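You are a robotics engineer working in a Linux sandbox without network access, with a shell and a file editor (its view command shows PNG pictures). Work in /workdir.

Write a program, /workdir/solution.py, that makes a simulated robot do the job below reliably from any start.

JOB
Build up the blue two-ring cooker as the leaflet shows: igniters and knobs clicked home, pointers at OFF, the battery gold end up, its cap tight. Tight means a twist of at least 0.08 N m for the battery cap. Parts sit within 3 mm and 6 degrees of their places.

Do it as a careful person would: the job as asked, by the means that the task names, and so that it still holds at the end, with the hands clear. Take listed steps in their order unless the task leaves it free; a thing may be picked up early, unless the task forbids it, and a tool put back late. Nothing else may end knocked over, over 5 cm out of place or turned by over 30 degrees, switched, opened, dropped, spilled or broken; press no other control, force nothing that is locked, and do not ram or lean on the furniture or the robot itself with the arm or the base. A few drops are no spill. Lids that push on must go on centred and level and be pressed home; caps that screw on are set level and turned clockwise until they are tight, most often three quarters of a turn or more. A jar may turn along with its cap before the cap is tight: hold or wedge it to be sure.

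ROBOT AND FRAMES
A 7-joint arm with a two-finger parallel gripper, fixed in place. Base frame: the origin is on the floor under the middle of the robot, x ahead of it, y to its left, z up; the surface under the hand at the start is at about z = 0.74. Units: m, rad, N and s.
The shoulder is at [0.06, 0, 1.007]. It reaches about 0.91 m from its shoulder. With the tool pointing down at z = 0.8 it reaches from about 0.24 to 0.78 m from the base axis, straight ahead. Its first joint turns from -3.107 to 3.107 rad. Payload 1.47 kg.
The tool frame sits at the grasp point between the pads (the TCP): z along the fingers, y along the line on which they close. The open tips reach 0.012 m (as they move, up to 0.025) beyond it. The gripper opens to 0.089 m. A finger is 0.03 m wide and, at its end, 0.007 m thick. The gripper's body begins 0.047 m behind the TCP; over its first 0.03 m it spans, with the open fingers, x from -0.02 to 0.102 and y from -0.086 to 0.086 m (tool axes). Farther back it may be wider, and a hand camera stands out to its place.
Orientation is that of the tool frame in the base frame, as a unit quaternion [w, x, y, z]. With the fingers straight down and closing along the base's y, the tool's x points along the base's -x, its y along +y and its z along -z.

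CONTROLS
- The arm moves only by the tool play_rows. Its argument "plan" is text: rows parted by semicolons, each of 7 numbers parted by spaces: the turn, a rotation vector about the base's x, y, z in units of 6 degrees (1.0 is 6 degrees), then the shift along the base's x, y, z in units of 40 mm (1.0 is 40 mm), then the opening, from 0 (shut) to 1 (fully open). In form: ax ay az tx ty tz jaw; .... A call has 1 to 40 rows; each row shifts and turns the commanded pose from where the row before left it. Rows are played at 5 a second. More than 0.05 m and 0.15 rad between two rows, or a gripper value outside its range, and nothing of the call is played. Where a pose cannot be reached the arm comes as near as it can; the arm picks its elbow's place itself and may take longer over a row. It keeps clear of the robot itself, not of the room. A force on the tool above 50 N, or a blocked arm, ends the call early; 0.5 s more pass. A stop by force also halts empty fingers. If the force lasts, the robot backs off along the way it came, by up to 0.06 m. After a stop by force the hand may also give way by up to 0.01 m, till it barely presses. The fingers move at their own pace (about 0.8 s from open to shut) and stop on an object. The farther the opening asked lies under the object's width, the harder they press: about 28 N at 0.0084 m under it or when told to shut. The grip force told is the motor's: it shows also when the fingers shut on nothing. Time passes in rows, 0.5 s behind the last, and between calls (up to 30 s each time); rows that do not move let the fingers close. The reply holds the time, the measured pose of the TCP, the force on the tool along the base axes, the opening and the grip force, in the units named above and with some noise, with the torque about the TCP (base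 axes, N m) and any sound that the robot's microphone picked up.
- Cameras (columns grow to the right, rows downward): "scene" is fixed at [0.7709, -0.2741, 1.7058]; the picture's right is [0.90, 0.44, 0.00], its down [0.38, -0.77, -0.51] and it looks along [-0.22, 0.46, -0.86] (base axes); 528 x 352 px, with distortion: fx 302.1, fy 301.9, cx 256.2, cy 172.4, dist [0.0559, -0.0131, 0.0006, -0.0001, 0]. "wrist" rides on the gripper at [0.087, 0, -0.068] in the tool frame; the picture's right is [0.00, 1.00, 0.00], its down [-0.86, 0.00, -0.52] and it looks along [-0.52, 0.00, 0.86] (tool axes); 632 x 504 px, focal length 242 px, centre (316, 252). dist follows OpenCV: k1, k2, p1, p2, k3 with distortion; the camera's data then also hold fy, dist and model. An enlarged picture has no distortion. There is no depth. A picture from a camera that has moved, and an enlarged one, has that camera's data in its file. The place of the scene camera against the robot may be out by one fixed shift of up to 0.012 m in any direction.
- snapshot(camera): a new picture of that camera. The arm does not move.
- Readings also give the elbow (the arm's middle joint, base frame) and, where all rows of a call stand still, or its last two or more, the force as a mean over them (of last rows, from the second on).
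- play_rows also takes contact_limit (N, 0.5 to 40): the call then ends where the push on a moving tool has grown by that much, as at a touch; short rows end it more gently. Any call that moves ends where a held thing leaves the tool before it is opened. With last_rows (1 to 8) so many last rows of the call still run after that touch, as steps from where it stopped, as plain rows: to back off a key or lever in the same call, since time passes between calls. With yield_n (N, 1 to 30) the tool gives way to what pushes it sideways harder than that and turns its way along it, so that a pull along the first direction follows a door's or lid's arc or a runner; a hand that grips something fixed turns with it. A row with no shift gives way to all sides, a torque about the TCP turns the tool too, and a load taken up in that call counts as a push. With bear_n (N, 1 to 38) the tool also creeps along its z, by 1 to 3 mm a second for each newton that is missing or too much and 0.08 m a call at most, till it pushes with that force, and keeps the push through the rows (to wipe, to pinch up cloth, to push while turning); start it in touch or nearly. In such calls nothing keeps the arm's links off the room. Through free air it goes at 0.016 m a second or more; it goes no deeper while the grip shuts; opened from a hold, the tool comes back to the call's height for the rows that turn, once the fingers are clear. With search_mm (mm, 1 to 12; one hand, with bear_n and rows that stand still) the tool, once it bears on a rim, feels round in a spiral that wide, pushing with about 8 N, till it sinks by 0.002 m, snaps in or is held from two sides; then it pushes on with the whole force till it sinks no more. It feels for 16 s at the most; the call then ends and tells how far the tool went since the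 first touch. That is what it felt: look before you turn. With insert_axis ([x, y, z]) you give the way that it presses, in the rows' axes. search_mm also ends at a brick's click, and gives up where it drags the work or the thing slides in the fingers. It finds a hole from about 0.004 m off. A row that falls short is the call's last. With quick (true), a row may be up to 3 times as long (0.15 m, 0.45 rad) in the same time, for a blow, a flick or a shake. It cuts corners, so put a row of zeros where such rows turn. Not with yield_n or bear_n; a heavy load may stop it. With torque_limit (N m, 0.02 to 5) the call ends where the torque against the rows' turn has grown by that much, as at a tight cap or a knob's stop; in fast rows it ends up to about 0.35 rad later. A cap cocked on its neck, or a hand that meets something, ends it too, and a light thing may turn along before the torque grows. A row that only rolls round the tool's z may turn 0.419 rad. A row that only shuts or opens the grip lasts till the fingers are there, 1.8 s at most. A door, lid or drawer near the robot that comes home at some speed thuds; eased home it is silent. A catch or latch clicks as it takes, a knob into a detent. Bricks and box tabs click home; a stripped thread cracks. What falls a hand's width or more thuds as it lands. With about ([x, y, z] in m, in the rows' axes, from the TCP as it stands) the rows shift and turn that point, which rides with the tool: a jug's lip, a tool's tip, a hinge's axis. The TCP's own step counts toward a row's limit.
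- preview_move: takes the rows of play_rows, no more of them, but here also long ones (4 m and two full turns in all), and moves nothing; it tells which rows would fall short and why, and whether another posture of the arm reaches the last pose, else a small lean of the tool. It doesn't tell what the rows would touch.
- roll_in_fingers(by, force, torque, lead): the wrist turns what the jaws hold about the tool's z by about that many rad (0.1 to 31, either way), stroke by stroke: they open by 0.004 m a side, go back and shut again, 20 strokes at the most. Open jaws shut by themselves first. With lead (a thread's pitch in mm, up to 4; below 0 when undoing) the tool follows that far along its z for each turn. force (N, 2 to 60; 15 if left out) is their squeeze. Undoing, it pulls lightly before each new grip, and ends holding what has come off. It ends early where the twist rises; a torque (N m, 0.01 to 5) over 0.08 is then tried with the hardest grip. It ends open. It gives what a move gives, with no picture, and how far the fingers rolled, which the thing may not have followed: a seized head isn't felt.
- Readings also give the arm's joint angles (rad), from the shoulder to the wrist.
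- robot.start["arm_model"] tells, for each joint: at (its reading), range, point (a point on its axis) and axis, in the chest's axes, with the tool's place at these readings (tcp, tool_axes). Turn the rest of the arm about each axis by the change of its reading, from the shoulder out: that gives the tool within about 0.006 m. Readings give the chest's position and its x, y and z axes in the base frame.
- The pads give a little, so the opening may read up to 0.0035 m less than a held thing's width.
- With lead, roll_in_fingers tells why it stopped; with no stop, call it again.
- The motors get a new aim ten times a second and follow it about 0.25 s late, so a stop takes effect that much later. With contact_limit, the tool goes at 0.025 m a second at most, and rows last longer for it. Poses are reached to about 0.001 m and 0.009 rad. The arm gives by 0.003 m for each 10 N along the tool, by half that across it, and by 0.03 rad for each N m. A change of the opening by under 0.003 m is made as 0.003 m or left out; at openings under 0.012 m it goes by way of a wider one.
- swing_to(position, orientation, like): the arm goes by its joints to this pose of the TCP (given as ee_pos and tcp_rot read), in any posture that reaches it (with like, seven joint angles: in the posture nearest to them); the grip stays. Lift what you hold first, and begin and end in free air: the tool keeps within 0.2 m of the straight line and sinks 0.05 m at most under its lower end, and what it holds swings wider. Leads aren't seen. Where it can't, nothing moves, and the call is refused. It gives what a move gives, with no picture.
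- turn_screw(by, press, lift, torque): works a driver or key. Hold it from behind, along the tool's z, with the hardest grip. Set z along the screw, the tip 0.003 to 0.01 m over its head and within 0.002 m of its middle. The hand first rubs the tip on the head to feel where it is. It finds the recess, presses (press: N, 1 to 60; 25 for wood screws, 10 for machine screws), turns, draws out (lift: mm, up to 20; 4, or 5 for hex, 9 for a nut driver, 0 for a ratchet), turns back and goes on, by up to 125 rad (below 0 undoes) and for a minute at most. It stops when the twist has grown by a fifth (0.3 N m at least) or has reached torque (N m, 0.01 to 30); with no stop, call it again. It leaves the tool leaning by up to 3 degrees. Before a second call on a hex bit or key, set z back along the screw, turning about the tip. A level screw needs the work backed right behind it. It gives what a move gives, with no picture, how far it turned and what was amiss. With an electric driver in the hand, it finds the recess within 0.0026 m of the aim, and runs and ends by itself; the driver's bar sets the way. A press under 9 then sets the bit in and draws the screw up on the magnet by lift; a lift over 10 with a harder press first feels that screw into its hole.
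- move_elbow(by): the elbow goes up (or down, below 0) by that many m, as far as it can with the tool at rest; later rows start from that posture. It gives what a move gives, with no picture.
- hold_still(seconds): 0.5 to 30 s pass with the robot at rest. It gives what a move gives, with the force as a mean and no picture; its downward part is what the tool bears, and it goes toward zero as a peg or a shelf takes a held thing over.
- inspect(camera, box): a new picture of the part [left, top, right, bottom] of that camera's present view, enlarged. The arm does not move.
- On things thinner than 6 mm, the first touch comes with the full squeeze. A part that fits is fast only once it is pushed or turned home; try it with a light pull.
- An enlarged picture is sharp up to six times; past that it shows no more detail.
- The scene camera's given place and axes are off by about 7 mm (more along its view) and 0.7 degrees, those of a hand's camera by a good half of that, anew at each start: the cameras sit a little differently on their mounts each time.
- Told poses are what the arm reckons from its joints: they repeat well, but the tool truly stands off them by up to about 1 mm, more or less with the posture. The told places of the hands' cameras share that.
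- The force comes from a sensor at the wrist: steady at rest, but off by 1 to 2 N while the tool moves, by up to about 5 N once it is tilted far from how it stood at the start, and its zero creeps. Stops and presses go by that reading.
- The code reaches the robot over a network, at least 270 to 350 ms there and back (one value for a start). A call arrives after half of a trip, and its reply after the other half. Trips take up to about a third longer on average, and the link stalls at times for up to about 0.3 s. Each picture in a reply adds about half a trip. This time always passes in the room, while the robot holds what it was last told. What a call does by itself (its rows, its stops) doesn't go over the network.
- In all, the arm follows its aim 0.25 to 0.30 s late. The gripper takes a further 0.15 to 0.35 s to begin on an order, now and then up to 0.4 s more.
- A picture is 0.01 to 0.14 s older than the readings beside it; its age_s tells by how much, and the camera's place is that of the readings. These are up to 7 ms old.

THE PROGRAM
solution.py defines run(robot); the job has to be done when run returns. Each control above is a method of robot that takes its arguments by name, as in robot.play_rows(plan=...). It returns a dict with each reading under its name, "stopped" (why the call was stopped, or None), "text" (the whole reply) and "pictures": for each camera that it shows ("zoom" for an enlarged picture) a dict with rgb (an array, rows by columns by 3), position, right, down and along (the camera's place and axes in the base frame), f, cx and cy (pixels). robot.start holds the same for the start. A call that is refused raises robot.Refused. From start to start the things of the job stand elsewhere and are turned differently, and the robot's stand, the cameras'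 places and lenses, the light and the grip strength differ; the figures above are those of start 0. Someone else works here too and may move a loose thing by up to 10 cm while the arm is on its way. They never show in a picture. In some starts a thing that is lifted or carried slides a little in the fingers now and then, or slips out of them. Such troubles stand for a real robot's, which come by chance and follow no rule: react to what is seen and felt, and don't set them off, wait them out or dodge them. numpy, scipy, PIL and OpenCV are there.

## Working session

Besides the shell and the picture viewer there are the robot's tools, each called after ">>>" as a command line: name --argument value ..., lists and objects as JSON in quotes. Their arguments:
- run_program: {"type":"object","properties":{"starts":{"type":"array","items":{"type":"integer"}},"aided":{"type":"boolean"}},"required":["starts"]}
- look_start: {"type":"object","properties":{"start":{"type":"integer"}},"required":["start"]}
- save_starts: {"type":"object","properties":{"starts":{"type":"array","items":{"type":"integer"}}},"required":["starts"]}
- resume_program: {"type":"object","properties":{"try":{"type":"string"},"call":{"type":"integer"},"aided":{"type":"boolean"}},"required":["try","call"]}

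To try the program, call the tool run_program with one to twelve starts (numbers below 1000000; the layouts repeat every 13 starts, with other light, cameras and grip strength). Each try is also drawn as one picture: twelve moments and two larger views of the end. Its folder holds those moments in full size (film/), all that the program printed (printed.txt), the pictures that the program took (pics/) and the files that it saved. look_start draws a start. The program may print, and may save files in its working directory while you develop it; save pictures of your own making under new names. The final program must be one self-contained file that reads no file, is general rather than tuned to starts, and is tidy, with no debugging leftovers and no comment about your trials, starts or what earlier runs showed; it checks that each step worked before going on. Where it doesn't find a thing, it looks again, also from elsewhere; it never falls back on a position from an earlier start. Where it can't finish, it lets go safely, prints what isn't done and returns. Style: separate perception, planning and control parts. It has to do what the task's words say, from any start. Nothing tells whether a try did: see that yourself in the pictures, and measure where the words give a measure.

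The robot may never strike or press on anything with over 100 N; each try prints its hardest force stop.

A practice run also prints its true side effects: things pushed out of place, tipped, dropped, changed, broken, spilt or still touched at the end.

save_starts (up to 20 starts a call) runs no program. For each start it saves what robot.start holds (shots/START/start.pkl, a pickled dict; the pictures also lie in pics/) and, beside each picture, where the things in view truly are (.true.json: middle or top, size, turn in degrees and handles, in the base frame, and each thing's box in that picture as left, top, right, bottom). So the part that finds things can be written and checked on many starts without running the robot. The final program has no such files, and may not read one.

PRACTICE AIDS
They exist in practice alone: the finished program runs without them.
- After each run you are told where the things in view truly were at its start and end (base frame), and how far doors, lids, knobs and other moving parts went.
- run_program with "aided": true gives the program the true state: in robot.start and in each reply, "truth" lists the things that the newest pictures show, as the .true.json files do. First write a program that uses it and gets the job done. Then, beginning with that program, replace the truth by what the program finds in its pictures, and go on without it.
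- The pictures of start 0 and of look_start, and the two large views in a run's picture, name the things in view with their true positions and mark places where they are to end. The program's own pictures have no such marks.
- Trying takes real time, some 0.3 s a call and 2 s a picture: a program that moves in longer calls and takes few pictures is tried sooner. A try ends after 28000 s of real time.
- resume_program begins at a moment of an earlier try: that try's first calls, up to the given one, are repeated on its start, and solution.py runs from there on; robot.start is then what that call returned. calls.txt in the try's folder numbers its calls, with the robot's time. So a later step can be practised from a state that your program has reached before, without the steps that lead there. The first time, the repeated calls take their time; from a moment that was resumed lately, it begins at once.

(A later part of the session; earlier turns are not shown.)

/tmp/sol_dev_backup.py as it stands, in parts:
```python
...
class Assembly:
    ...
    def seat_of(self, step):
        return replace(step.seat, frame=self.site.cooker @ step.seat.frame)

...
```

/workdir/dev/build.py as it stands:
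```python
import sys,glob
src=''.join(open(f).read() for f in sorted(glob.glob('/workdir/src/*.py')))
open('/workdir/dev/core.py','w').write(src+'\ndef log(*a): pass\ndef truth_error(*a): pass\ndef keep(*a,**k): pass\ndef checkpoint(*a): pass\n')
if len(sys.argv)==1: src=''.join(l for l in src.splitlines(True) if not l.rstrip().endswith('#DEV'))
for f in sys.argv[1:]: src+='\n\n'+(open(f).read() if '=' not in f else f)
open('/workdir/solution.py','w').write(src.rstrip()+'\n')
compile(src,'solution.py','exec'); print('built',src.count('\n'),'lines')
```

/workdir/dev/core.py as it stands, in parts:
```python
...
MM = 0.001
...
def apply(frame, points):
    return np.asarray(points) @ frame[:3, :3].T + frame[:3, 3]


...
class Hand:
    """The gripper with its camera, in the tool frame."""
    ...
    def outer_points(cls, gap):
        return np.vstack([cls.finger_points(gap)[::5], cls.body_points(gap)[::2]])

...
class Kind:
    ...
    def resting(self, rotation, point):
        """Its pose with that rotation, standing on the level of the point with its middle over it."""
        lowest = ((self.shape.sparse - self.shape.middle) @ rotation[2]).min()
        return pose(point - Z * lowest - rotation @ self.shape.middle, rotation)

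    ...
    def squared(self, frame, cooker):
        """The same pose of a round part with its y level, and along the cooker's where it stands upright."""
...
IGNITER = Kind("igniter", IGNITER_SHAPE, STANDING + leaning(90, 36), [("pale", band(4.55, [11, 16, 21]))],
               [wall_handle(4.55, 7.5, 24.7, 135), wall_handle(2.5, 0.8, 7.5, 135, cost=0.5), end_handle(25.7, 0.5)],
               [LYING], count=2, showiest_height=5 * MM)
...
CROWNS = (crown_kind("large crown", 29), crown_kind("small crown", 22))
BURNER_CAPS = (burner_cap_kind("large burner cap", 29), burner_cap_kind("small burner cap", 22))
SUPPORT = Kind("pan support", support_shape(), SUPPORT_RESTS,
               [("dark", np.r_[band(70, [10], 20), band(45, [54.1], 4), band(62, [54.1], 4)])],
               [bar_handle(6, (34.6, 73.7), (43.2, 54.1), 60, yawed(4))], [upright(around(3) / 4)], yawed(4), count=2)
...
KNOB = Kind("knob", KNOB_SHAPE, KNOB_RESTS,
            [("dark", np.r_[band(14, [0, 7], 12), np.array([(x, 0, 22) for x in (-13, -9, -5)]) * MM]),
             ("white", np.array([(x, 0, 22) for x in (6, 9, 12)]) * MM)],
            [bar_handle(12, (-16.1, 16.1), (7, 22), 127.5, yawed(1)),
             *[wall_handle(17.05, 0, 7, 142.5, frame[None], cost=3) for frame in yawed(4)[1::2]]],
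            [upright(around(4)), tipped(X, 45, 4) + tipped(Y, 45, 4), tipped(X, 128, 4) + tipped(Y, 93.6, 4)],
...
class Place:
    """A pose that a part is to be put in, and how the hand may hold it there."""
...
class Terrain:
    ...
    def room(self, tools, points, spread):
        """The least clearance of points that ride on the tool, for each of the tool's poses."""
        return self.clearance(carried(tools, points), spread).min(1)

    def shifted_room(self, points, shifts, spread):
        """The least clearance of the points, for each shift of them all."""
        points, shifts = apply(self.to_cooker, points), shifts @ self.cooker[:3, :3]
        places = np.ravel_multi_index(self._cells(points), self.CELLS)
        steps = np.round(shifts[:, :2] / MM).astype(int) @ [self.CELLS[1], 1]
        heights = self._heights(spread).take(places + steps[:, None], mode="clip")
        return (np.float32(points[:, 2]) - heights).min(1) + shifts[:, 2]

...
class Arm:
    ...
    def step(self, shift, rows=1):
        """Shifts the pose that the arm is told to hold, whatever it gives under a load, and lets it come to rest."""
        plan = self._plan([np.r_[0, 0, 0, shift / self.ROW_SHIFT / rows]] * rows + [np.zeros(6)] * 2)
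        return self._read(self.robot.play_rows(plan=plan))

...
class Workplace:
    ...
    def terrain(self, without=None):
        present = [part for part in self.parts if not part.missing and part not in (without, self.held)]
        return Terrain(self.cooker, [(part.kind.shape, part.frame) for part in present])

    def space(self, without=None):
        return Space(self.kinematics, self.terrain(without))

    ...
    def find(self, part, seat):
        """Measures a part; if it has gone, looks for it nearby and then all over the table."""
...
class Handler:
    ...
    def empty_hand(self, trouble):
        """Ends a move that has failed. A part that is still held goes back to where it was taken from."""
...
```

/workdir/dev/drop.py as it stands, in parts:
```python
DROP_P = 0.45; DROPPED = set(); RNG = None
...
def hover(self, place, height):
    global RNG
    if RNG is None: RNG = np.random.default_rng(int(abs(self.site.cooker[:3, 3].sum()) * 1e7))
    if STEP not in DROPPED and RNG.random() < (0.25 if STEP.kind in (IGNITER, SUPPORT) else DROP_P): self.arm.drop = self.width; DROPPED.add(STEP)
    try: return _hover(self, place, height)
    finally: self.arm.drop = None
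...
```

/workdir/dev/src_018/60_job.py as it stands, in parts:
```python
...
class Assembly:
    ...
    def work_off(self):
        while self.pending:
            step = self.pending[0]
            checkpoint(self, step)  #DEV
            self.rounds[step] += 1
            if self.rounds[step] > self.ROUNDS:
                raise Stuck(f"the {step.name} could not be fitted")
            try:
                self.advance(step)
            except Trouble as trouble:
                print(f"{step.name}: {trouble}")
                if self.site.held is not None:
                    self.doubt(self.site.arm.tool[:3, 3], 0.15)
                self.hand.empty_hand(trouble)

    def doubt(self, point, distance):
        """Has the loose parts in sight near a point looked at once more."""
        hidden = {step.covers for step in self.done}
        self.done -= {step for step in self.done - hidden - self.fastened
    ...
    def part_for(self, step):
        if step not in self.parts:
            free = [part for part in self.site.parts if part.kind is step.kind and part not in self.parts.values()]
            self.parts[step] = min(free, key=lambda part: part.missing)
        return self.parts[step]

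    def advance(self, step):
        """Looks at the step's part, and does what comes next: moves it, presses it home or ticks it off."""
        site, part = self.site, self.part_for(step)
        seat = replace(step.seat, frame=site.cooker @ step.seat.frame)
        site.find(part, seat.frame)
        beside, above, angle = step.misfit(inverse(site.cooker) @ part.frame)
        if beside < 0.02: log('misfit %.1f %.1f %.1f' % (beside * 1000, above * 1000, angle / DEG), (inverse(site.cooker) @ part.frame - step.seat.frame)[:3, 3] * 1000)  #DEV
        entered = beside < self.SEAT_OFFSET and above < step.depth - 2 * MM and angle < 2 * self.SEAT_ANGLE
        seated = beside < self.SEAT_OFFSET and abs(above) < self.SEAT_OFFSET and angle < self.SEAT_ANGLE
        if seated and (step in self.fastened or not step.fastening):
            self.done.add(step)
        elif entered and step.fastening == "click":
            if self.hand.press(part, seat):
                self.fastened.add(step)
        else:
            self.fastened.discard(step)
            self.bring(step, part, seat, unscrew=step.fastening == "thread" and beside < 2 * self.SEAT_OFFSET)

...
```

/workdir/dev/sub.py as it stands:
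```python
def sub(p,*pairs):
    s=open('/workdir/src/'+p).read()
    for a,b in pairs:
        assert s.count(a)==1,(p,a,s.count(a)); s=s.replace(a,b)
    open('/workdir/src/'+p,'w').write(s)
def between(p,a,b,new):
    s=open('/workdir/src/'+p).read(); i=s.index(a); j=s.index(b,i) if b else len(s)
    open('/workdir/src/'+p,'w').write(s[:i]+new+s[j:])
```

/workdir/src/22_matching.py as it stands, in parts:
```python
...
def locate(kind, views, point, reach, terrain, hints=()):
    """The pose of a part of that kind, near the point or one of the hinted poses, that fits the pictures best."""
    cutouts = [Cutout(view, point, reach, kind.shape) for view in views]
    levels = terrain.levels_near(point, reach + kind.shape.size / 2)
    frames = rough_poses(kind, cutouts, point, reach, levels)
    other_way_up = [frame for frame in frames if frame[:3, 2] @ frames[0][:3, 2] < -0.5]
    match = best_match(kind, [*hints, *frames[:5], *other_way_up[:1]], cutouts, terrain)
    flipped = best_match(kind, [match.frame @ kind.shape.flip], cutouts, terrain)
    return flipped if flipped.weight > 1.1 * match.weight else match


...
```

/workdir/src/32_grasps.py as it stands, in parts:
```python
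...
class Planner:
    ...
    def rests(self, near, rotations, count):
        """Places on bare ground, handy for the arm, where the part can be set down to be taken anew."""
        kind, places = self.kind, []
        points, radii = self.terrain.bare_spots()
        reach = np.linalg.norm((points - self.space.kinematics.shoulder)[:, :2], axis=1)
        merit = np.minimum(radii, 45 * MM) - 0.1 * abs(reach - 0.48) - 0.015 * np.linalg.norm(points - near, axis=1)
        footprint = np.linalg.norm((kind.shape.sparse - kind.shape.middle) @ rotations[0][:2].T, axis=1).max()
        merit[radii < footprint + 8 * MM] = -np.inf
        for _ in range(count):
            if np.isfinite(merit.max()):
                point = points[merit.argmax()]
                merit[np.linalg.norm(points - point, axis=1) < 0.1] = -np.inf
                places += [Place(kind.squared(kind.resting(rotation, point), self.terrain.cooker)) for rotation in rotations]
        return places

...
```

```bash
cd /workdir/dev; sleep 240; cat /tmp/t9.txt; cat /tmp/s1.txt; python3 - <<'EOF'
from sub import *
sub('22_matching.py',('''    return flipped if flipped.weight > 1.1 * match.weight else match
''','''    foot, flipped_foot = (apply(each.frame, kind.shape.sparse)[:, 2].min() for each in (match, flipped))
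    return flipped if flipped.weight > 1.1 * match.weight and flipped_foot > min(foot, levels[0]) - 8 * MM else match
'''))
sub('60_job.py',('''                self.hand.empty_hand(trouble)

    def doubt''','''                self.hand.empty_hand(trouble)
                if self.parts[step].missing:
                    self.site.find(self.parts[step], self.seat_of(step).frame)

    def doubt'''),('''    def advance(self, step):''','''    def seat_of(self, step):
        return replace(step.seat, frame=self.site.cooker @ step.seat.frame)

    def advance(self, step):'''),('''        site, part = self.site, self.part_for(step)
        seat = replace(step.seat, frame=site.cooker @ step.seat.frame)
''','''        site, part, seat = self.site, self.part_for(step), self.seat_of(step)
'''))
EOF
```

```text
pan support 15789 0.6; large burner cap 6532 0.9; small burner cap 6610 1.1; large crown 7897 1.6; small crown 8155 2.0; battery cap 12936 2.5; knob 30654 4.9; battery 16921 5.3; mixing tube 14387 5.5; igniter 16802 5.7; 
 0 left igniter       tilt  90 | c4.8 w9 pick0 put0 lie[-364   55] | c2.3 w9 pick60 put30 4.2s
 0 right igniter      tilt  90 | c5.2 w9 pick0 put0 lie[-364   55] | c2.3 w9 pick60 put30 3.9s
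 0 left mixing tube   tilt  90 | c8.3 w16 pick30 put60 stand[-350   59] | c0.9 w16 pick23 put23 9.9s
 1 left igniter       tilt  90 | c7.4 w26 pick0 put0 lie[299 -36] | c2.1 w9 pick60 put30 3.5s
 1 right igniter      tilt  90 | c5.2 w9 pick0 put0 lie[-209   55] | c2.5 w9 pick53 put38 4.2s
 1 battery cap        tilt  90 | c4.8 w29 pick22 put67 stand[311 -50] | c0.1 w29 pick0 put0 5.2s
 2 left igniter       tilt  90 | c8.7 w5 pick0 put0 lie[-377  -22] | c2.4 w9 pick53 put38 3.4s
 2 right igniter      tilt  90 | c9.0 w5 pick0 put0 lie[-117   -6] | c2.4 w9 pick53 put38 3.3s
 3 left igniter       tilt  90 | c4.1 w9 pick52 put38 3.2s
 3 right igniter      tilt  90 | c7.5 w26 pick15 put15 lie[117  15] | c1.9 w9 pick68 put23 3.1s
 3 left mixing tube   tilt  90 | c7.7 w16 pick45 put45 stand[-382   12] | c0.9 w16 pick23 put23 9.4s
 3 right mixing tube  tilt  90 | c6.6 w16 pick53 put38 stand[-382   51] | c1.2 w16 pick0 put0 9.9s
 4 left igniter       tilt  90 | c7.2 w26 pick0 put0 lie[-113    8] | c1.9 w9 pick68 put23 3.6s
 4 right igniter      tilt  90 | c6.4 w26 pick0 put0 lie[-113    8] | c1.9 w9 pick68 put23 3.8s
 5 battery            tilt  90 | c6.1 w14 pick8 put8 lie[-365   22] | c3.1 w14 pick68 put23 7.8s
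 5 battery cap        tilt  90 | c6.3 w29 pick8 put8 lie[-282  -54] | c3.7 w29 pick30 put60 stand[-382    4] | c0.1 w29 pick0 put0 7.6s
 6 left igniter       tilt  90 | c4.8 w9 pick0 put0 lie[210  97] | c2.3 w9 pick60 put30 4.1s
 6 right igniter      tilt  90 | c3.7 w9 pick52 put38 0.8s
 6 battery            tilt  90 | c9.8 w14 pick27 put23 lie[290  10] | c3.3 w14 pick68 put23 7.0s
 7 left igniter       tilt  90 | c6.3 w26 pick0 put0 lie[-121    1] | c1.9 w9 pick68 put23 3.7s
 7 right igniter      tilt  90 | c4.5 w9 pick0 put0 lie[-121    1] | c1.9 w9 pick68 put23 3.8s
 8 left igniter       tilt  90 | c5.0 w9 pick0 put0 lie[125  15] | c1.9 w9 pick68 put23 3.7s
 8 right igniter      tilt  89 | c6.1 w9 pick1 put0 lie[290 -64] | c2.4 w9 pick60 put30 3.9s
 8 right mixing tube  tilt  90 | c9.5 w16 pick0 put0 lie[290 -61] | c5.8 w16 pick60 put30 stand[287 -50] | c1.2 w16 pick0 put0 18.2s
 9 left igniter       tilt  90 | c6.8 w26 pick15 put0 lie[117  15] | c1.9 w9 pick68 put23 3.7s
 9 right igniter      tilt  90 | c7.7 w26 pick0 put0 lie[321 -40] | c2.4 w9 pick60 put30 3.4s
 9 left mixing tube   tilt  90 | c5.4 w16 pick22 put67 stand[127   4] | c0.9 w16 pick23 put23 11.3s
10 left igniter       tilt  90 | c4.7 w9 pick0 put0 lie[123  12] | c1.9 w9 pick68 put23 3.8s
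10 right igniter      tilt  90 | c6.6 w9 pick8 put8 lie[-370   58] | c2.6 w9 pick60 put30 3.3s
11 left igniter       tilt  90 | c3.9 w9 pick53 put38 0.8s
11 right igniter      tilt  90 | c6.5 w9 pick0 put0 lie[210  12] | c2.2 w9 pick60 put30 3.6s
12 left igniter       tilt  90 | c4.5 w9 pick0 put0 lie[-113    8] | c1.9 w9 pick68 put23 3.7s
12 right igniter      tilt  90 | c6.4 w26 pick0 put0 lie[-121    8] | c1.9 w9 pick68 put23 3.5s
```

```bash
cd /workdir/dev; python3 build.py; cat lint.py; python3 lint.py; sleep 420; cat /tmp/s1.txt
```

```text
built 2150 lines
import ast,builtins,re,sys
src=open('/workdir/solution.py').read(); t=ast.parse(src)
defined=set(dir(builtins))
for n in ast.walk(t):
    if isinstance(n,(ast.FunctionDef,ast.ClassDef)): defined.add(n.name)
    elif isinstance(n,ast.Name) and isinstance(n.ctx,ast.Store): defined.add(n.id)
    elif isinstance(n,ast.arg): defined.add(n.arg)
    elif isinstance(n,ast.alias): defined.add((n.asname or n.name).split('.')[0])
    elif isinstance(n,ast.ExceptHandler) and n.name: defined.add(n.name)
print('undefined',{n.id for n in ast.walk(t) if isinstance(n,ast.Name) and n.id not in defined})
names=[n.name for n in ast.walk(t) if isinstance(n,(ast.FunctionDef,ast.ClassDef))]+[n.id for n in ast.walk(t) if isinstance(n,ast.Name) and isinstance(n.ctx,ast.Store)]+[n.attr for n in ast.walk(t) if isinstance(n,ast.Attribute) and isinstance(n.ctx,ast.Store)]
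print('unused',{n for n in names if len(re.findall(r'\b'+n+r'\b',src))==1})
print('long',[i+1 for i,l in enumerate(src.split('\n')) if len(l)>122][:20])
undefined set()
unused {'run'}
long [1373, 1416, 2004]
```

```bash
cd /workdir/dev; export OMP_NUM_THREADS=1 OPENBLAS_NUM_THREADS=1; timeout 500 python3 mock.py 3 1 0.15 2>&1 | tail -20; cat /tmp/s1.txt; sed -n '1373p;1416p;2004p' ../solution.py
```

```text
left mixing tube: it slipped out of the fingers
right mixing tube: it slipped out of the fingers
left pan support: it slipped out of the fingers
right knob: it slipped out of the fingers
The cooker is built up.
3 calls 667 rounds [4, 3, 4, 5, 2, 2, 4, 5, 4, 4, 2, 2, 3, 4] 98s
017_start30 igniter True err 123 e0.27 c0.65 s0.29 [ 85. -86. -54.]
017_start30 igniter False err 1 e0.23 c0.74 s0.25 [193. -27. -48.]
017_start31 battery cap True err 15 e0.39 c0.80 s0.43 [  17. -131.  -36.]
017_start31 battery False err 0 e0.48 c0.95 s0.53 [ -61. -128.  -57.]
017_start32 battery False err 1 e0.50 c1.00 s0.55 [ -60. -129.  -57.]
017_start32 battery False err 3 e0.49 c1.00 s0.54 [ -59. -129.  -59.]
017_start32 battery False err 0 e0.47 c0.91 s0.52 [ -60. -128.  -57.]
017_start37 igniter True err 254 e0.34 c0.67 s0.37 [313. 219. -54.]
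017_start37 igniter False err 2 e0.32 c0.70 s0.35 [-201.  -46.  -49.]
018_start39 igniter True err 270 e0.37 c0.40 s0.33 [-457. -166.  -55.]
018_start39 igniter False err 2 e0.25 c0.60 s0.28 [-233.  -14.  -48.]
pan support true [0.6  0.64 0.65 0.65 0.68 0.68] false [0.04 0.05 0.07 0.07]
large burner cap true [0.75 0.76 0.76 0.76 0.77 0.78] false []
small burner cap true [0.74 0.76 0.81 0.81 0.81 0.82] false [0.22 0.23 0.24 0.25]
large crown true [0.52 0.64 0.65 0.65 0.66 0.66] false [0.12 0.13 0.16 0.22]
small crown true [0.53 0.56 0.57 0.58 0.62 0.62] false [0.18 0.18 0.19 0.23]
battery cap true [0.58 0.62 0.63 0.64 0.69 0.7 ] false [0.13 0.13 0.13 0.43]
knob true [0.45 0.55 0.55 0.55 0.56 0.57] false [0.21 0.27 0.28 0.38]
battery true [0.41 0.52 0.53 0.54 0.55 0.55] false [0.33 0.33 0.36 0.38]
mixing tube true [0.36 0.41 0.56 0.57 0.58 0.59] false [0.22 0.22 0.27 0.28]
igniter true [0.25 0.28 0.3  0.31 0.32 0.32] false [0.35 0.35 0.36 0.37]
                near, wide = (self.terrain.shifted_room(points, shifts[left], s) - least for s in (spread, 2 * spread + 1))
                places += [Place(kind.squared(kind.resting(rotation, point), self.terrain.cooker)) for rotation in rotations]
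        costs += 0.06 * abs(joints - arm.joints).sum(1) + 10 * (space.terrain.room(tools, Hand.outer_points(0), 2) < 8 * MM)
```

```bash
cd /workdir/dev; python3 - <<'EOF'
from sub import *
sub('32_grasps.py',('''                near, wide = (self.terrain.shifted_room(points, shifts[left], s) - least for s in (spread, 2 * spread + 1))
''','''                near, wide = (self.terrain.shifted_room(points, shifts[left], reach) - least
                              for reach in (spread, 2 * spread + 1))
'''),('''                places += [Place(kind.squared(kind.resting(rotation, point), self.terrain.cooker)) for rotation in rotations]
        return places''','''                frames += [kind.resting(rotation, point) for rotation in rotations]
        return [Place(kind.squared(frame, self.terrain.cooker)) for frame in frames]'''),('kind, places = self.kind, []','kind, frames = self.kind, []'))
sub('55_handling.py',('''        costs += 0.06 * abs(joints - arm.joints).sum(1) + 10 * (space.terrain.room(tools, Hand.outer_points(0), 2) < 8 * MM)
        tool = tools[np.argmin(costs)]''','''        cramped = space.terrain.room(tools, Hand.outer_points(0), 2) < 8 * MM
        tool = tools[np.argmin(costs + 0.06 * abs(joints - arm.joints).sum(1) + 10 * cramped)]'''))
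s=open('drop.py').read()
s=s.replace("(0.25 if STEP.kind in (IGNITER, SUPPORT) else DROP_P)","(0.15 if STEP.kind is IGNITER else 0.75 if STEP.kind in (KNOB, *CROWNS, *BURNER_CAPS) else 0.3)")
open('drop.py','w').write(s)
EOF
python3 build.py; python3 lint.py; cd ..; python3 dev/build.py dev/spy.py dev/drop.py; rm -rf dev/src_019; cp -r src dev/src_019
```

```text
built 2151 lines
undefined set()
unused {'run'}
long []
built 2266 lines
```

>>> run_program --starts '[52,53,54,55,56,57,58,59,60,61,62,63]' --aided true

```text
start 52: the program ran to its end; ended at 2253 s after 1076 calls; force stops 0; side effects: none; picture: runs/019_start52/film.png
truly, at the start (base frame, m): mixing tube middle [0.127, 0.44, 0.751], turned 173.0 degrees; large burner crown middle [0.201, 0.455, 0.761], turned 47.0 degrees; large burner cap middle [0.292, 0.391, 0.759], turned -45.0 degrees; round pan support middle [0.386, 0.598, 0.777], turned -90.0 degrees; mixing tube middle [0.841, -0.112, 0.748], turned -134.0 degrees; small burner crown middle [0.707, -0.126, 0.761], turned 22.0 degrees; small burner cap middle [0.702, -0.019, 0.759], turned -45.0 degrees; round pan support middle [0.808, 0.059, 0.779], turned -45.0 degrees; igniter battery middle [0.378, 0.206, 0.777], turned -119.0 degrees; spark igniter middle [0.315, 0.333, 0.756], turned 117.0 degrees; control knob middle [0.271, 0.247, 0.759], turned 100.0 degrees; spark igniter middle [0.609, -0.073, 0.756], turned 20.0 degrees; control knob middle [0.516, 0.002, 0.759], turned -151.0 degrees; battery cap middle [0.474, 0.069, 0.766], turned -90.0 degrees
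truly, at the end (base frame, m): large burner crown middle [0.515, 0.323, 0.824], turned -60.0 degrees; large burner cap middle [0.514, 0.324, 0.834], turned 117.0 degrees; round pan support middle [0.515, 0.324, 0.831], turned -135.0 degrees; small burner crown middle [0.633, 0.205, 0.824], turned 36.0 degrees; small burner cap middle [0.633, 0.205, 0.834], turned 75.0 degrees; round pan support middle [0.633, 0.204, 0.831], turned -45.0 degrees; spark igniter middle [0.542, 0.297, 0.822], turned -17.0 degrees; control knob middle [0.43, 0.238, 0.816], turned -44.0 degrees; spark igniter middle [0.612, 0.226, 0.822], turned 147.0 degrees; control knob middle [0.548, 0.119, 0.816], turned -44.0 degrees; battery cap middle [0.492, 0.182, 0.824], turned 30.0 degrees; two-ring cooker body middle [0.556, 0.245, 0.786], turned -45.0 degrees; birch plywood board middle [0.534, 0.223, 0.753], turned -45.0 degrees; leaflet middle [0.81, 0.414, 0.873], turned -33.0 degrees
left igniter: dropped for practice
right mixing tube: dropped for practice
large crown: dropped for practice
small crown: dropped for practice
large burner cap: dropped for practice
battery cap: dropped for practice
left knob: dropped for practice
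right knob: dropped for practice
BUILT

start 53: the program ran to its end; ended at 3054 s after 1480 calls; force stops 0; side effects: none; picture: runs/019_start53/film.png
truly, at the start (base frame, m): mixing tube middle [0.419, 0.469, 0.763], turned 104.0 degrees; large burner crown middle [0.146, 0.447, 0.761], turned -64.0 degrees; large burner cap middle [0.257, 0.426, 0.759], turned -45.0 degrees; round pan support middle [0.273, 0.625, 0.778], turned -108.0 degrees; mixing tube middle [0.701, -0.105, 0.763], turned 59.0 degrees; small burner crown middle [0.663, -0.149, 0.755], turned 36.0 degrees; small burner cap middle [0.61, 0.031, 0.759], turned -9.0 degrees; round pan support middle [0.837, 0.132, 0.779], turned -96.0 degrees; igniter battery middle [0.342, 0.24, 0.777], turned -2.0 degrees; spark igniter middle [0.233, 0.362, 0.756], turned 2.0 degrees; control knob middle [0.256, 0.281, 0.763], turned -3.0 degrees; spark igniter middle [0.518, 0.001, 0.744], turned -35.0 degrees; control knob middle [0.47, 0.047, 0.759], turned 147.0 degrees; battery cap middle [0.41, 0.069, 0.754], turned 145.0 degrees
truly, at the end (base frame, m): large burner crown middle [0.48, 0.358, 0.824], turned 92.0 degrees; large burner cap middle [0.481, 0.359, 0.834], turned 35.0 degrees; round pan support middle [0.48, 0.358, 0.831], turned -135.0 degrees; small burner crown middle [0.598, 0.24, 0.824], turned -127.0 degrees; small burner cap middle [0.598, 0.24, 0.834], turned 30.0 degrees; round pan support middle [0.598, 0.239, 0.831], turned -135.0 degrees; spark igniter middle [0.507, 0.332, 0.822], turned -100.0 degrees; control knob middle [0.395, 0.273, 0.816], turned -45.0 degrees; spark igniter middle [0.578, 0.261, 0.822], turned 170.0 degrees;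 control knob middle [0.514, 0.154, 0.816], turned -45.0 degrees; battery cap middle [0.458, 0.217, 0.824], turned -22.0 degrees; two-ring cooker body middle [0.521, 0.28, 0.786], turned -45.0 degrees; birch plywood board middle [0.499, 0.258, 0.753], turned -45.0 degrees; leaflet middle [0.705, 0.502, 0.873], turned -45.0 degrees
left mixing tube: dropped for practice
large crown: dropped for practice
small crown: dropped for practice
large burner cap: dropped for practice
GAVE UP the large crown was not found
small burner cap: dropped for practice
left pan support: dropped for practice
battery: dropped for practice
left knob: dropped for practice
right knob: dropped for practice
BUILT

start 54: the program ran to its end; ended at 3793 s after 1774 calls; force stops 1, the hardest at 50 N; side effects: none; picture: runs/019_start54/film.png
truly, at the start (base frame, m): mixing tube middle [0.211, 0.443, 0.763], turned -145.0 degrees; large burner crown middle [0.15, 0.534, 0.757], turned 10.0 degrees; large burner cap middle [0.292, 0.462, 0.759], turned -45.0 degrees; round pan support middle [0.387, 0.63, 0.779], turned -90.0 degrees; mixing tube middle [0.725, -0.081, 0.763], turned 124.0 degrees; small burner crown middle [0.744, 0.055, 0.761], turned -18.0 degrees; small burner cap middle [0.679, 0.013, 0.759], turned 78.0 degrees; round pan support middle [0.844, 0.124, 0.779], turned -137.0 degrees; igniter battery middle [0.429, 0.231, 0.777], turned 47.0 degrees; spark igniter middle [0.267, 0.318, 0.744], turned -102.0 degrees; control knob middle [0.33, 0.286, 0.763], turned -153.0 degrees; spark igniter middle [0.571, 0.013, 0.744], turned -78.0 degrees; control knob middle [0.513, 0.074, 0.758], turned -30.0 degrees; battery cap middle [0.462,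 0.189, 0.766], turned 56.0 degrees
truly, at the end (base frame, m): large burner crown middle [0.515, 0.395, 0.824], turned -172.0 degrees; large burner cap middle [0.514, 0.395, 0.834], turned 152.0 degrees; round pan support middle [0.515, 0.395, 0.831], turned -135.0 degrees; small burner crown middle [0.633, 0.276, 0.824], turned -10.0 degrees; small burner cap middle [0.634, 0.276, 0.834], turned -121.0 degrees; round pan support middle [0.633, 0.276, 0.831], turned 135.0 degrees; control knob middle [0.379, 0.264, 0.767], turned -19.0 degrees; spark igniter middle [0.612, 0.297, 0.822], turned 89.0 degrees; control knob middle [0.547, 0.19, 0.816], turned -46.0 degrees; battery cap middle [0.492, 0.254, 0.824], turned 154.0 degrees; two-ring cooker body middle [0.555, 0.316, 0.786], turned -45.0 degrees; birch plywood board middle [0.534, 0.294, 0.753], turned -45.0 degrees; leaflet middle [0.784, 0.502, 0.873], turned -48.0 degrees
left igniter: dropped for practice
left igniter: the fingers did not close on it as they should
left mixing tube: dropped for practice
small crown: dropped for practice
large burner cap: dropped for practice
small burner cap: dropped for practice
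battery cap: dropped for practice
GAVE UP the battery was not found
left knob: dropped for practice
GAVE UP the knob was not found
GAVE UP the knob was not found
right knob: dropped for practice
BUILT

start 55: the program ran to its end; ended at 2528 s after 1146 calls; force stops 0; side effects: none; picture: runs/019_start55/film.png
truly, at the start (base frame, m): mixing tube middle [0.095, 0.421, 0.748], turned -133.0 degrees; large burner crown middle [0.369, 0.399, 0.761], turned -28.0 degrees; large burner cap middle [0.272, 0.343, 0.759], turned -45.0 degrees; round pan support middle [0.289, 0.553, 0.778], turned 1.0 degrees; mixing tube middle [0.772, -0.182, 0.748], turned -135.0 degrees; small burner crown middle [0.595, -0.134, 0.761], turned -109.0 degrees; small burner cap middle [0.629, -0.023, 0.759], turned -24.0 degrees; round pan support middle [0.813, 0.007, 0.779], turned 120.0 degrees; igniter battery middle [0.392, 0.121, 0.777], turned 76.0 degrees; spark igniter middle [0.217, 0.224, 0.744], turned 149.0 degrees; control knob middle [0.306, 0.14, 0.759], turned -117.0 degrees; spark igniter middle [0.546, -0.034, 0.756], turned 122.0 degrees; control knob middle [0.465, -0.004, 0.763], turned -130.0 degrees; battery cap middle [0.419, 0.082, 0.766], turned 112.0 degrees; two-ring cooker body middle [0.52, 0.209, 0.786], turned -45.0 degrees; birch plywood board middle [0.499, 0.187, 0.753], turned -45.0 degrees
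truly, at the end (base frame, m): large burner crown middle [0.48, 0.287, 0.824], turned -38.0 degrees; large burner cap middle [0.48, 0.287, 0.834], turned 39.0 degrees; round pan support middle [0.481, 0.287, 0.831], turned -45.0 degrees; small burner crown middle [0.598, 0.168, 0.824], turned -109.0 degrees; small burner cap middle [0.598, 0.168, 0.834], turned 131.0 degrees; round pan support middle [0.598, 0.168, 0.831], turned 45.0 degrees; spark igniter middle [0.507, 0.261, 0.822], turned -76.0 degrees; control knob middle [0.394, 0.202, 0.816], turned -44.0 degrees; spark igniter middle [0.577, 0.19, 0.822], turned 114.0 degrees; control knob middle [0.513, 0.083, 0.816], turned -44.0 degrees; battery cap middle [0.457, 0.146, 0.824], turned -38.0 degrees; two-ring cooker body middle [0.52, 0.209, 0.786], turned -45.0 degrees; birch plywood board middle [0.499, 0.187, 0.753], turned -45.0 degrees; leaflet middle [0.68, 0.464, 0.873], turned -47.0 degrees
left mixing tube: it is no longer where it was
left mixing tube: dropped for practice
large crown: dropped for practice
small crown: dropped for practice
large burner cap: dropped for practice
small burner cap: dropped for practice
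left knob: dropped for practice
BUILT

start 56: the program ran to its end; ended at 2187 s after 1085 calls; force stops 0; side effects: none; picture: runs/019_start56/film.png
truly, at the start (base frame, m): mixing tube middle [0.314, 0.539, 0.763], turned 40.0 degrees; large burner crown middle [0.124, 0.484, 0.761], turned 40.0 degrees; large burner cap middle [0.281, 0.458, 0.759], turned 138.0 degrees; round pan support middle [0.197, 0.646, 0.779], turned 167.0 degrees; mixing tube middle [0.784, 0.037, 0.763], turned -34.0 degrees; small burner crown middle [0.643, -0.01, 0.761], turned 12.0 degrees; small burner cap middle [0.634, 0.098, 0.759], turned -70.0 degrees; round pan support middle [0.808, 0.188, 0.779], turned -146.0 degrees; igniter battery middle [0.361, 0.276, 0.777], turned -45.0 degrees; spark igniter middle [0.273, 0.386, 0.756], turned -8.0 degrees; control knob middle [0.301, 0.336, 0.763], turned -70.0 degrees; spark igniter middle [0.572, 0.13, 0.756], turned 116.0 degrees; control knob middle [0.506, 0.113, 0.763], turned -150.0 degrees; battery cap middle [0.468, 0.178, 0.766], turned -64.0 degrees
truly, at the end (base frame, m): large burner crown middle [0.48, 0.43, 0.824], turned 132.0 degrees; large burner cap middle [0.48, 0.43, 0.834], turned 42.0 degrees; round pan support middle [0.48, 0.429, 0.831], turned 135.0 degrees; small burner crown middle [0.599, 0.311, 0.824], turned 13.0 degrees; small burner cap middle [0.599, 0.311, 0.834], turned -26.0 degrees; round pan support middle [0.598, 0.311, 0.831], turned 135.0 degrees; control knob middle [0.395, 0.344, 0.816], turned -46.0 degrees; spark igniter middle [0.578, 0.332, 0.822], turned 48.0 degrees; control knob middle [0.514, 0.225, 0.816], turned -46.0 degrees; battery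 cap middle [0.458, 0.288, 0.824], turned -61.0 degrees; two-ring cooker body middle [0.521, 0.351, 0.786], turned -45.0 degrees; birch plywood board middle [0.499, 0.329, 0.753], turned -45.0 degrees; leaflet middle [0.713, 0.584, 0.873], turned -41.0 degrees
right igniter: dropped for practice
large burner cap: dropped for practice
small burner cap: dropped for practice
battery: dropped for practice
battery: it slipped out of the fingers
right knob: dropped for practice
BUILT

start 57: the program ran to its end; ended at 2257 s after 1080 calls; force stops 0; side effects: none; picture: runs/019_start57/film.png
truly, at the start (base frame, m): mixing tube middle [0.178, 0.578, 0.763], turned 25.0 degrees; large burner crown middle [0.115, 0.523, 0.761], turned 17.0 degrees; large burner cap middle [0.274, 0.485, 0.759], turned -57.0 degrees; round pan support middle [0.328, 0.677, 0.779], turned -104.0 degrees; mixing tube middle [0.419, 0.246, 0.763], turned -139.0 degrees; small burner crown middle [0.751, -0.018, 0.761], turned 138.0 degrees; small burner cap middle [0.7, 0.075, 0.759], turned 12.0 degrees; round pan support middle [0.849, 0.159, 0.779], turned -3.0 degrees; igniter battery middle [0.321, 0.237, 0.747], turned 137.0 degrees; spark igniter middle [0.294, 0.419, 0.756], turned 15.0 degrees; control knob middle [0.271, 0.357, 0.763], turned 101.0 degrees; spark igniter middle [0.55, 0.032, 0.744], turned 152.0 degrees; control knob middle [0.452, 0.132, 0.758], turned -119.0 degrees; battery cap middle [0.371, 0.183, 0.754], turned 123.0 degrees
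truly, at the end (base frame, m): large burner crown middle [0.481, 0.429, 0.824], turned -14.0 degrees; large burner cap middle [0.482, 0.43, 0.834], turned -133.0 degrees; round pan support middle [0.481, 0.429, 0.831], turned -135.0 degrees; small burner crown middle [0.6, 0.31, 0.824], turned 143.0 degrees; small burner cap middle [0.601, 0.31, 0.834], turned 132.0 degrees; round pan support middle [0.6, 0.311, 0.831], turned -45.0 degrees; spark igniter middle [0.507, 0.403, 0.822], turned -75.0 degrees; control knob middle [0.395, 0.344, 0.816], turned -44.0 degrees; spark igniter middle [0.578, 0.332, 0.822], turned 145.0 degrees; control knob middle [0.514, 0.225, 0.816], turned -44.0 degrees; battery cap middle [0.458, 0.288, 0.824], turned -115.0 degrees; two-ring cooker body middle [0.521, 0.351, 0.786], turned -45.0 degrees; birch plywood board middle [0.499, 0.329, 0.753], turned -45.0 degrees; leaflet middle [0.718, 0.568, 0.873], turned -31.0 degrees
left mixing tube: it is no longer where it was
large crown: dropped for practice
small crown: dropped for practice
large burner cap: dropped for practice
small burner cap: dropped for practice
left pan support: dropped for practice
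left knob: dropped for practice
right knob: dropped for practice
BUILT

start 58: the program ran to its end; ended at 2170 s after 1009 calls; force stops 0; side effects: none; picture: runs/019_start58/film.png
truly, at the start (base frame, m): mixing tube middle [0.266, 0.126, 0.751], turned -92.0 degrees; large burner crown middle [0.343, 0.332, 0.761], turned 6.0 degrees; large burner cap middle [0.383, 0.22, 0.759], turned -90.0 degrees; round pan support middle [0.517, 0.262, 0.779], turned 77.0 degrees; mixing tube middle [0.309, -0.432, 0.763], turned -113.0 degrees; small burner crown middle [0.304, -0.511, 0.755], turned -72.0 degrees; small burner cap middle [0.417, -0.349, 0.759], turned -94.0 degrees; round pan support middle [0.548, -0.43, 0.779], turned 72.0 degrees; igniter battery middle [0.244, -0.01, 0.747], turned -89.0 degrees; spark igniter middle [0.319, 0.202, 0.756], turned 77.0 degrees; control knob middle [0.304, 0.048, 0.763], turned 31.0 degrees; spark igniter middle [0.351, -0.334, 0.756], turned -28.0 degrees; control knob middle [0.3, -0.215, 0.763], turned -65.0 degrees; battery cap middle [0.3, -0.13, 0.766], turned -90.0 degrees; two-ring cooker body middle [0.466, -0.07, 0.786], turned -90.0 degrees; birch plywood board middle [0.435, -0.07, 0.753], turned -90.0 degrees
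truly, at the end (base frame, m): large burner crown middle [0.494, 0.014, 0.824], turned 97.0 degrees; large burner cap middle [0.494, 0.013, 0.834], turned -44.0 degrees; round pan support middle [0.494, 0.014, 0.831], turned 0.0 degrees; small burner crown middle [0.494, -0.154, 0.824], turned -84.0 degrees; small burner cap middle [0.495, -0.154, 0.834], turned -110.0 degrees; round pan support middle [0.494, -0.154, 0.831], turned 0.0 degrees; spark igniter middle [0.493, -0.023, 0.822], turned -70.0 degrees; control knob middle [0.372, 0.014, 0.816], turned -91.0 degrees; spark igniter middle [0.493, -0.123, 0.822], turned 117.0 degrees; control knob middle [0.372, -0.154, 0.816], turned -90.0 degrees; battery cap middle [0.377, -0.07, 0.824], turned -89.0 degrees; two-ring cooker body middle [0.466, -0.07, 0.786], turned -90.0 degrees; birch plywood board middle [0.435, -0.07, 0.753], turned -90.0 degrees; leaflet middle [0.726, -0.066, 0.873], turned -95.0 degrees
right mixing tube: dropped for practice
small crown: dropped for practice
large burner cap: dropped for practice
small burner cap: dropped for practice
battery: it slipped out of the fingers
left knob: dropped for practice
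right knob: dropped for practice
BUILT

start 59: the program ran to its end; ended at 2513 s after 1201 calls; force stops 0; side effects: none; picture: runs/019_start59/film.png
truly, at the start (base frame, m): mixing tube middle [0.397, 0.443, 0.763], turned 134.0 degrees; large burner crown middle [0.236, 0.375, 0.761], turned 34.0 degrees; large burner cap middle [0.363, 0.391, 0.759], turned -45.0 degrees; round pan support middle [0.316, 0.557, 0.778], turned -1.0 degrees; mixing tube middle [0.557, 0.106, 0.763], turned -135.0 degrees; small burner crown middle [0.818, -0.165, 0.761], turned -145.0 degrees; small burner cap middle [0.752, 0.02, 0.759], turned 93.0 degrees; round pan support middle [0.942, -0.018, 0.779], turned 113.0 degrees; igniter battery middle [0.425, 0.217, 0.777], turned 40.0 degrees; spark igniter middle [0.335, 0.325, 0.756], turned 79.0 degrees; control knob middle [0.388, 0.317, 0.763], turned 127.0 degrees; spark igniter middle [0.621, -0.046, 0.744], turned 51.0 degrees; control knob middle [0.588, 0.016, 0.763], turned 105.0 degrees; battery cap middle [0.534, 0.071, 0.766], turned 31.0 degrees
truly, at the end (base frame, m): large burner crown middle [0.587, 0.323, 0.824], turned 180.0 degrees; large burner cap middle [0.587, 0.324, 0.834], turned -101.0 degrees; round pan support middle [0.587, 0.324, 0.831], turned -45.0 degrees; small burner crown middle [0.705, 0.205, 0.824], turned -109.0 degrees; small burner cap middle [0.705, 0.205, 0.834], turned -163.0 degrees; round pan support middle [0.705, 0.205, 0.831], turned 135.0 degrees; control knob middle [0.501, 0.238, 0.816], turned -44.0 degrees; spark igniter middle [0.684, 0.226, 0.822], turned 41.0 degrees; control knob middle [0.62, 0.119, 0.816], turned -44.0 degrees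; battery cap middle [0.564, 0.182, 0.824], turned 77.0 degrees; two-ring cooker body middle [0.627, 0.245, 0.786], turned -45.0 degrees; birch plywood board middle [0.605, 0.223, 0.753], turned -45.0 degrees; leaflet middle [0.801, 0.471, 0.873], turned -37.0 degrees
left igniter: dropped for practice
left igniter: no way to take it was found
left igniter: no way to take it was found
left igniter: no way to take it was found
left igniter: no way to take it was found
left igniter: no way to take it was found
left igniter: no way to take it was found
left igniter: no way to take it was found
left igniter: no way to take it was found
left igniter: no way to take it was found
GAVE UP the left igniter could not be fitted
left mixing tube: it slipped out of the fingers
left mixing tube: dropped for practice
large crown: dropped for practice
small crown: dropped for practice
small crown: it slipped out of the fingers
large burner cap: dropped for practice
small burner cap: dropped for practice
left pan support: it slipped out of the fingers
left pan support: dropped for practice
right pan support: it is no longer where it was
left knob: dropped for practice
BUILT

start 60: the program ran to its end; ended at 2120 s after 1039 calls; force stops 0; side effects: none; picture: runs/019_start60/film.png
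truly, at the start (base frame, m): mixing tube middle [0.258, 0.17, 0.748], turned -45.0 degrees; large burner crown middle [0.088, 0.445, 0.761], turned -79.0 degrees; large burner cap middle [0.221, 0.391, 0.759], turned -45.0 degrees; round pan support middle [0.264, 0.548, 0.779], turned 137.0 degrees; mixing tube middle [0.62, 0.098, 0.763], turned 155.0 degrees; small burner crown middle [0.615, -0.134, 0.761], turned -29.0 degrees; small burner cap middle [0.617, 0.011, 0.759], turned 58.0 degrees; round pan support middle [0.804, -0.016, 0.779], turned -58.0 degrees; igniter battery middle [0.343, 0.146, 0.777], turned -49.0 degrees; spark igniter middle [0.168, 0.242, 0.745], turned -121.0 degrees; control knob middle [0.244, 0.235, 0.763], turned -27.0 degrees; spark igniter middle [0.556, -0.007, 0.756], turned 84.0 degrees; control knob middle [0.474, -0.029, 0.758], turned 68.0 degrees; battery cap middle [0.445, 0.031, 0.766], turned 131.0 degrees; two-ring cooker body middle [0.485, 0.245, 0.786], turned -45.0 degrees; birch plywood board middle [0.463, 0.223, 0.753], turned -45.0 degrees
truly, at the end (base frame, m): large burner crown middle [0.445, 0.324, 0.824], turned -131.0 degrees; large burner cap middle [0.446, 0.324, 0.834], turned -90.0 degrees; round pan support middle [0.445, 0.324, 0.831], turned 135.0 degrees; small burner crown middle [0.564, 0.204, 0.824], turned -29.0 degrees; small burner cap middle [0.564, 0.204, 0.834], turned -18.0 degrees; round pan support middle [0.563, 0.171, 0.835], turned -136.0 degrees; igniter battery middle [0.343, 0.146, 0.777], turned -49.0 degrees; spark igniter middle [0.287, 0.229, 0.757], turned -134.0 degrees; control knob middle [0.244, 0.235, 0.763], turned -26.0 degrees; spark igniter middle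 [0.542, 0.226, 0.822], turned 21.0 degrees; control knob middle [0.474, -0.029, 0.758], turned 67.0 degrees; battery cap middle [0.446, 0.031, 0.766], turned 131.0 degrees; two-ring cooker body middle [0.485, 0.245, 0.786], turned -45.0 degrees; birch plywood board middle [0.463, 0.223, 0.753], turned -45.0 degrees; leaflet middle [0.655, 0.48, 0.873], turned -55.0 degrees
left igniter: dropped for practice
GAVE UP the igniter was not found
right igniter: its place can't be reached with that hold
left mixing tube: dropped for practice
large crown: dropped for practice
right pan support: dropped for practice
 average
    raise ZeroDivisionError(
        "Weights sum to zero, can't be normalized")
ZeroDivisionError: Weights sum to zero, can't be normalized

start 61: the program ran to its end; ended at 2696 s after 1351 calls; force stops 0; side effects: none; picture: runs/019_start61/film.png
truly, at the start (base frame, m): mixing tube middle [0.168, 0.404, 0.763], turned -126.0 degrees; large burner crown middle [0.238, 0.489, 0.761], turned 47.0 degrees; large burner cap middle [0.288, 0.398, 0.759], turned 21.0 degrees; round pan support middle [0.34, 0.629, 0.777], turned -9.0 degrees; mixing tube middle [0.578, -0.074, 0.748], turned 132.0 degrees; small burner crown middle [0.652, -0.112, 0.761], turned -72.0 degrees; small burner cap middle [0.617, 0.024, 0.759], turned -63.0 degrees; round pan support middle [0.723, 0.109, 0.779], turned 44.0 degrees; igniter battery middle [0.361, 0.205, 0.777], turned -45.0 degrees; spark igniter middle [0.242, 0.268, 0.744], turned -139.0 degrees; control knob middle [0.333, 0.24, 0.763], turned 114.0 degrees; spark igniter middle [0.552, 0.017, 0.756], turned 139.0 degrees; control knob middle [0.518, 0.056, 0.763], turned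 -57.0 degrees; battery cap middle [0.445, 0.12, 0.766], turned -45.0 degrees; two-ring cooker body middle [0.52, 0.28, 0.786], turned -45.0 degrees; birch plywood board middle [0.499, 0.258, 0.753], turned -45.0 degrees
truly, at the end (base frame, m): large burner crown middle [0.481, 0.358, 0.824], turned -58.0 degrees; large burner cap middle [0.482, 0.358, 0.834], turned -178.0 degrees; round pan support middle [0.481, 0.359, 0.831], turned -45.0 degrees; small burner crown middle [0.599, 0.24, 0.824], turned -4.0 degrees; small burner cap middle [0.599, 0.24, 0.834], turned -179.0 degrees; round pan support middle [0.6, 0.24, 0.831], turned 45.0 degrees; spark igniter middle [0.507, 0.332, 0.822], turned 127.0 degrees; control knob middle [0.395, 0.273, 0.816], turned -44.0 degrees; spark igniter middle [0.578, 0.261, 0.822], turned 78.0 degrees; control knob middle [0.514, 0.154, 0.816], turned -44.0 degrees; battery cap middle [0.458, 0.217, 0.824], turned 5.0 degrees; two-ring cooker body middle [0.521, 0.28, 0.786], turned -45.0 degrees; birch plywood board middle [0.499, 0.258, 0.753], turned -45.0 degrees; leaflet middle [0.765, 0.447, 0.873], turned -47.0 degrees
left igniter: dropped for practice
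right igniter: dropped for practice
right mixing tube: dropped for practice
large crown: dropped for practice
small crown: dropped for practice
large burner cap: dropped for practice
large burner cap: it slipped out of the fingers
small burner cap: dropped for practice
left pan support: it slipped out of the fingers
right pan support: dropped for practice
battery: it slipped out of the fingers
battery: dropped for practice
battery cap: dropped for practice
right knob: dropped for practice
BUILT

start 62: the program ran to its end; ended at 2089 s after 1001 calls; force stops 0; side effects: none; picture: runs/019_start62/film.png
truly, at the start (base frame, m): mixing tube middle [0.263, 0.205, 0.751], turned -129.0 degrees; large burner crown middle [0.334, 0.215, 0.761], turned 111.0 degrees; large burner cap middle [0.383, 0.083, 0.759], turned 102.0 degrees; round pan support middle [0.521, 0.138, 0.779], turned 86.0 degrees; mixing tube middle [0.286, -0.393, 0.763], turned 139.0 degrees; small burner crown middle [0.488, -0.611, 0.755], turned -74.0 degrees; small burner cap middle [0.342, -0.502, 0.759], turned -91.0 degrees; round pan support middle [0.51, -0.451, 0.779], turned 65.0 degrees; igniter battery middle [0.318, -0.081, 0.777], turned -81.0 degrees; spark igniter middle [0.28, 0.022, 0.756], turned 78.0 degrees; control knob middle [0.3, -0.025, 0.763], turned -115.0 degrees; spark igniter middle [0.253, -0.454, 0.745], turned 11.0 degrees; control knob middle [0.261, -0.307, 0.757], turned 91.0 degrees; battery cap middle [0.283, -0.211, 0.766], turned 103.0 degrees; two-ring cooker body middle [0.466, -0.17, 0.786], turned -90.0 degrees; birch plywood board middle [0.435, -0.17, 0.753], turned -90.0 degrees
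truly, at the end (base frame, m): large burner crown middle [0.494, -0.086, 0.824], turned -147.0 degrees; large burner cap middle [0.494, -0.086, 0.834], turned -165.0 degrees; round pan support middle [0.494, -0.086, 0.831], turned 0.0 degrees; small burner crown middle [0.493, -0.254, 0.824], turned -88.0 degrees; small burner cap middle [0.493, -0.253, 0.834], turned -26.0 degrees; round pan support middle [0.493, -0.253, 0.831], turned 0.0 degrees; spark igniter middle [0.493, -0.123, 0.822], turned -147.0 degrees; control knob middle [0.372, -0.086, 0.816], turned -91.0 degrees; spark igniter middle [0.493, -0.223, 0.822], turned -168.0 degrees; control knob middle [0.372, -0.254, 0.816], turned -89.0 degrees; battery cap middle [0.377, -0.17, 0.824], turned -136.0 degrees; two-ring cooker body middle [0.466, -0.17, 0.786], turned -90.0 degrees; birch plywood board middle [0.435, -0.17, 0.753], turned -90.0 degrees; leaflet middle [0.73, -0.257, 0.873], turned -89.0 degrees
large crown: dropped for practice
small crown: dropped for practice
large burner cap: dropped for practice
small burner cap: dropped for practice
left knob: dropped for practice
right knob: dropped for practice
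BUILT

start 63: the program ran to its end; ended at 3445 s after 1683 calls; force stops 0; side effects: none; picture: runs/019_start63/film.png
truly, at the start (base frame, m): mixing tube middle [0.552, 0.065, 0.763], turned -61.0 degrees; large burner crown middle [0.312, 0.222, 0.756], turned 84.0 degrees; large burner cap middle [0.433, 0.12, 0.759], turned -90.0 degrees; round pan support middle [0.6, 0.198, 0.779], turned 146.0 degrees; mixing tube middle [0.491, -0.508, 0.763], turned -35.0 degrees; small burner crown middle [0.492, -0.611, 0.755], turned 141.0 degrees; small burner cap middle [0.429, -0.505, 0.759], turned 40.0 degrees; round pan support middle [0.637, -0.544, 0.777], turned 24.0 degrees; igniter battery middle [0.333, -0.152, 0.777], turned -144.0 degrees; spark igniter middle [0.376, 0.032, 0.756], turned 37.0 degrees; control knob middle [0.334, -0.001, 0.763], turned 109.0 degrees; spark igniter middle [0.397, -0.417, 0.756], turned -83.0 degrees; control knob middle [0.339, -0.363, 0.763], turned -93.0 degrees; battery cap middle [0.35, -0.23, 0.766], turned -90.0 degrees; two-ring cooker body middle [0.516, -0.17, 0.786], turned -90.0 degrees; birch plywood board middle [0.485, -0.17, 0.753], turned -90.0 degrees
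truly, at the end (base frame, m): large burner crown middle [0.543, -0.086, 0.824], turned -14.0 degrees; large burner cap middle [0.542, -0.085, 0.834], turned -70.0 degrees; round pan support middle [0.543, -0.085, 0.831], turned 90.0 degrees; small burner crown middle [0.544, -0.254, 0.824], turned 31.0 degrees; small burner cap middle [0.544, -0.253, 0.834], turned -106.0 degrees; round pan support middle [0.544, -0.253, 0.831], turned -90.0 degrees; spark igniter middle [0.376, 0.032, 0.756], turned 37.0 degrees; control knob middle [0.422, -0.086, 0.816], turned -90.0 degrees; spark igniter middle [0.543, -0.123, 0.822], turned -127.0 degrees; control knob middle [0.422, -0.254, 0.816], turned -89.0 degrees; battery cap middle [0.427, -0.17, 0.824], turned -89.0 degrees; two-ring cooker body middle [0.516, -0.17, 0.786], turned -90.0 degrees; birch plywood board middle [0.485, -0.17, 0.753], turned -90.0 degrees; leaflet middle [0.796, -0.18, 0.873], turned -98.0 degrees
left igniter: dropped for practice
GAVE UP the igniter was not found
left mixing tube: dropped for practice
left mixing tube: it slipped out of the fingers
right mixing tube: dropped for practice
large crown: dropped for practice
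small crown: dropped for practice
large burner cap: it slipped out of the fingers
large burner cap: it slipped out of the fingers
GAVE UP the large crown was not found
small burner cap: dropped for practice
left knob: dropped for practice
BUILT
```

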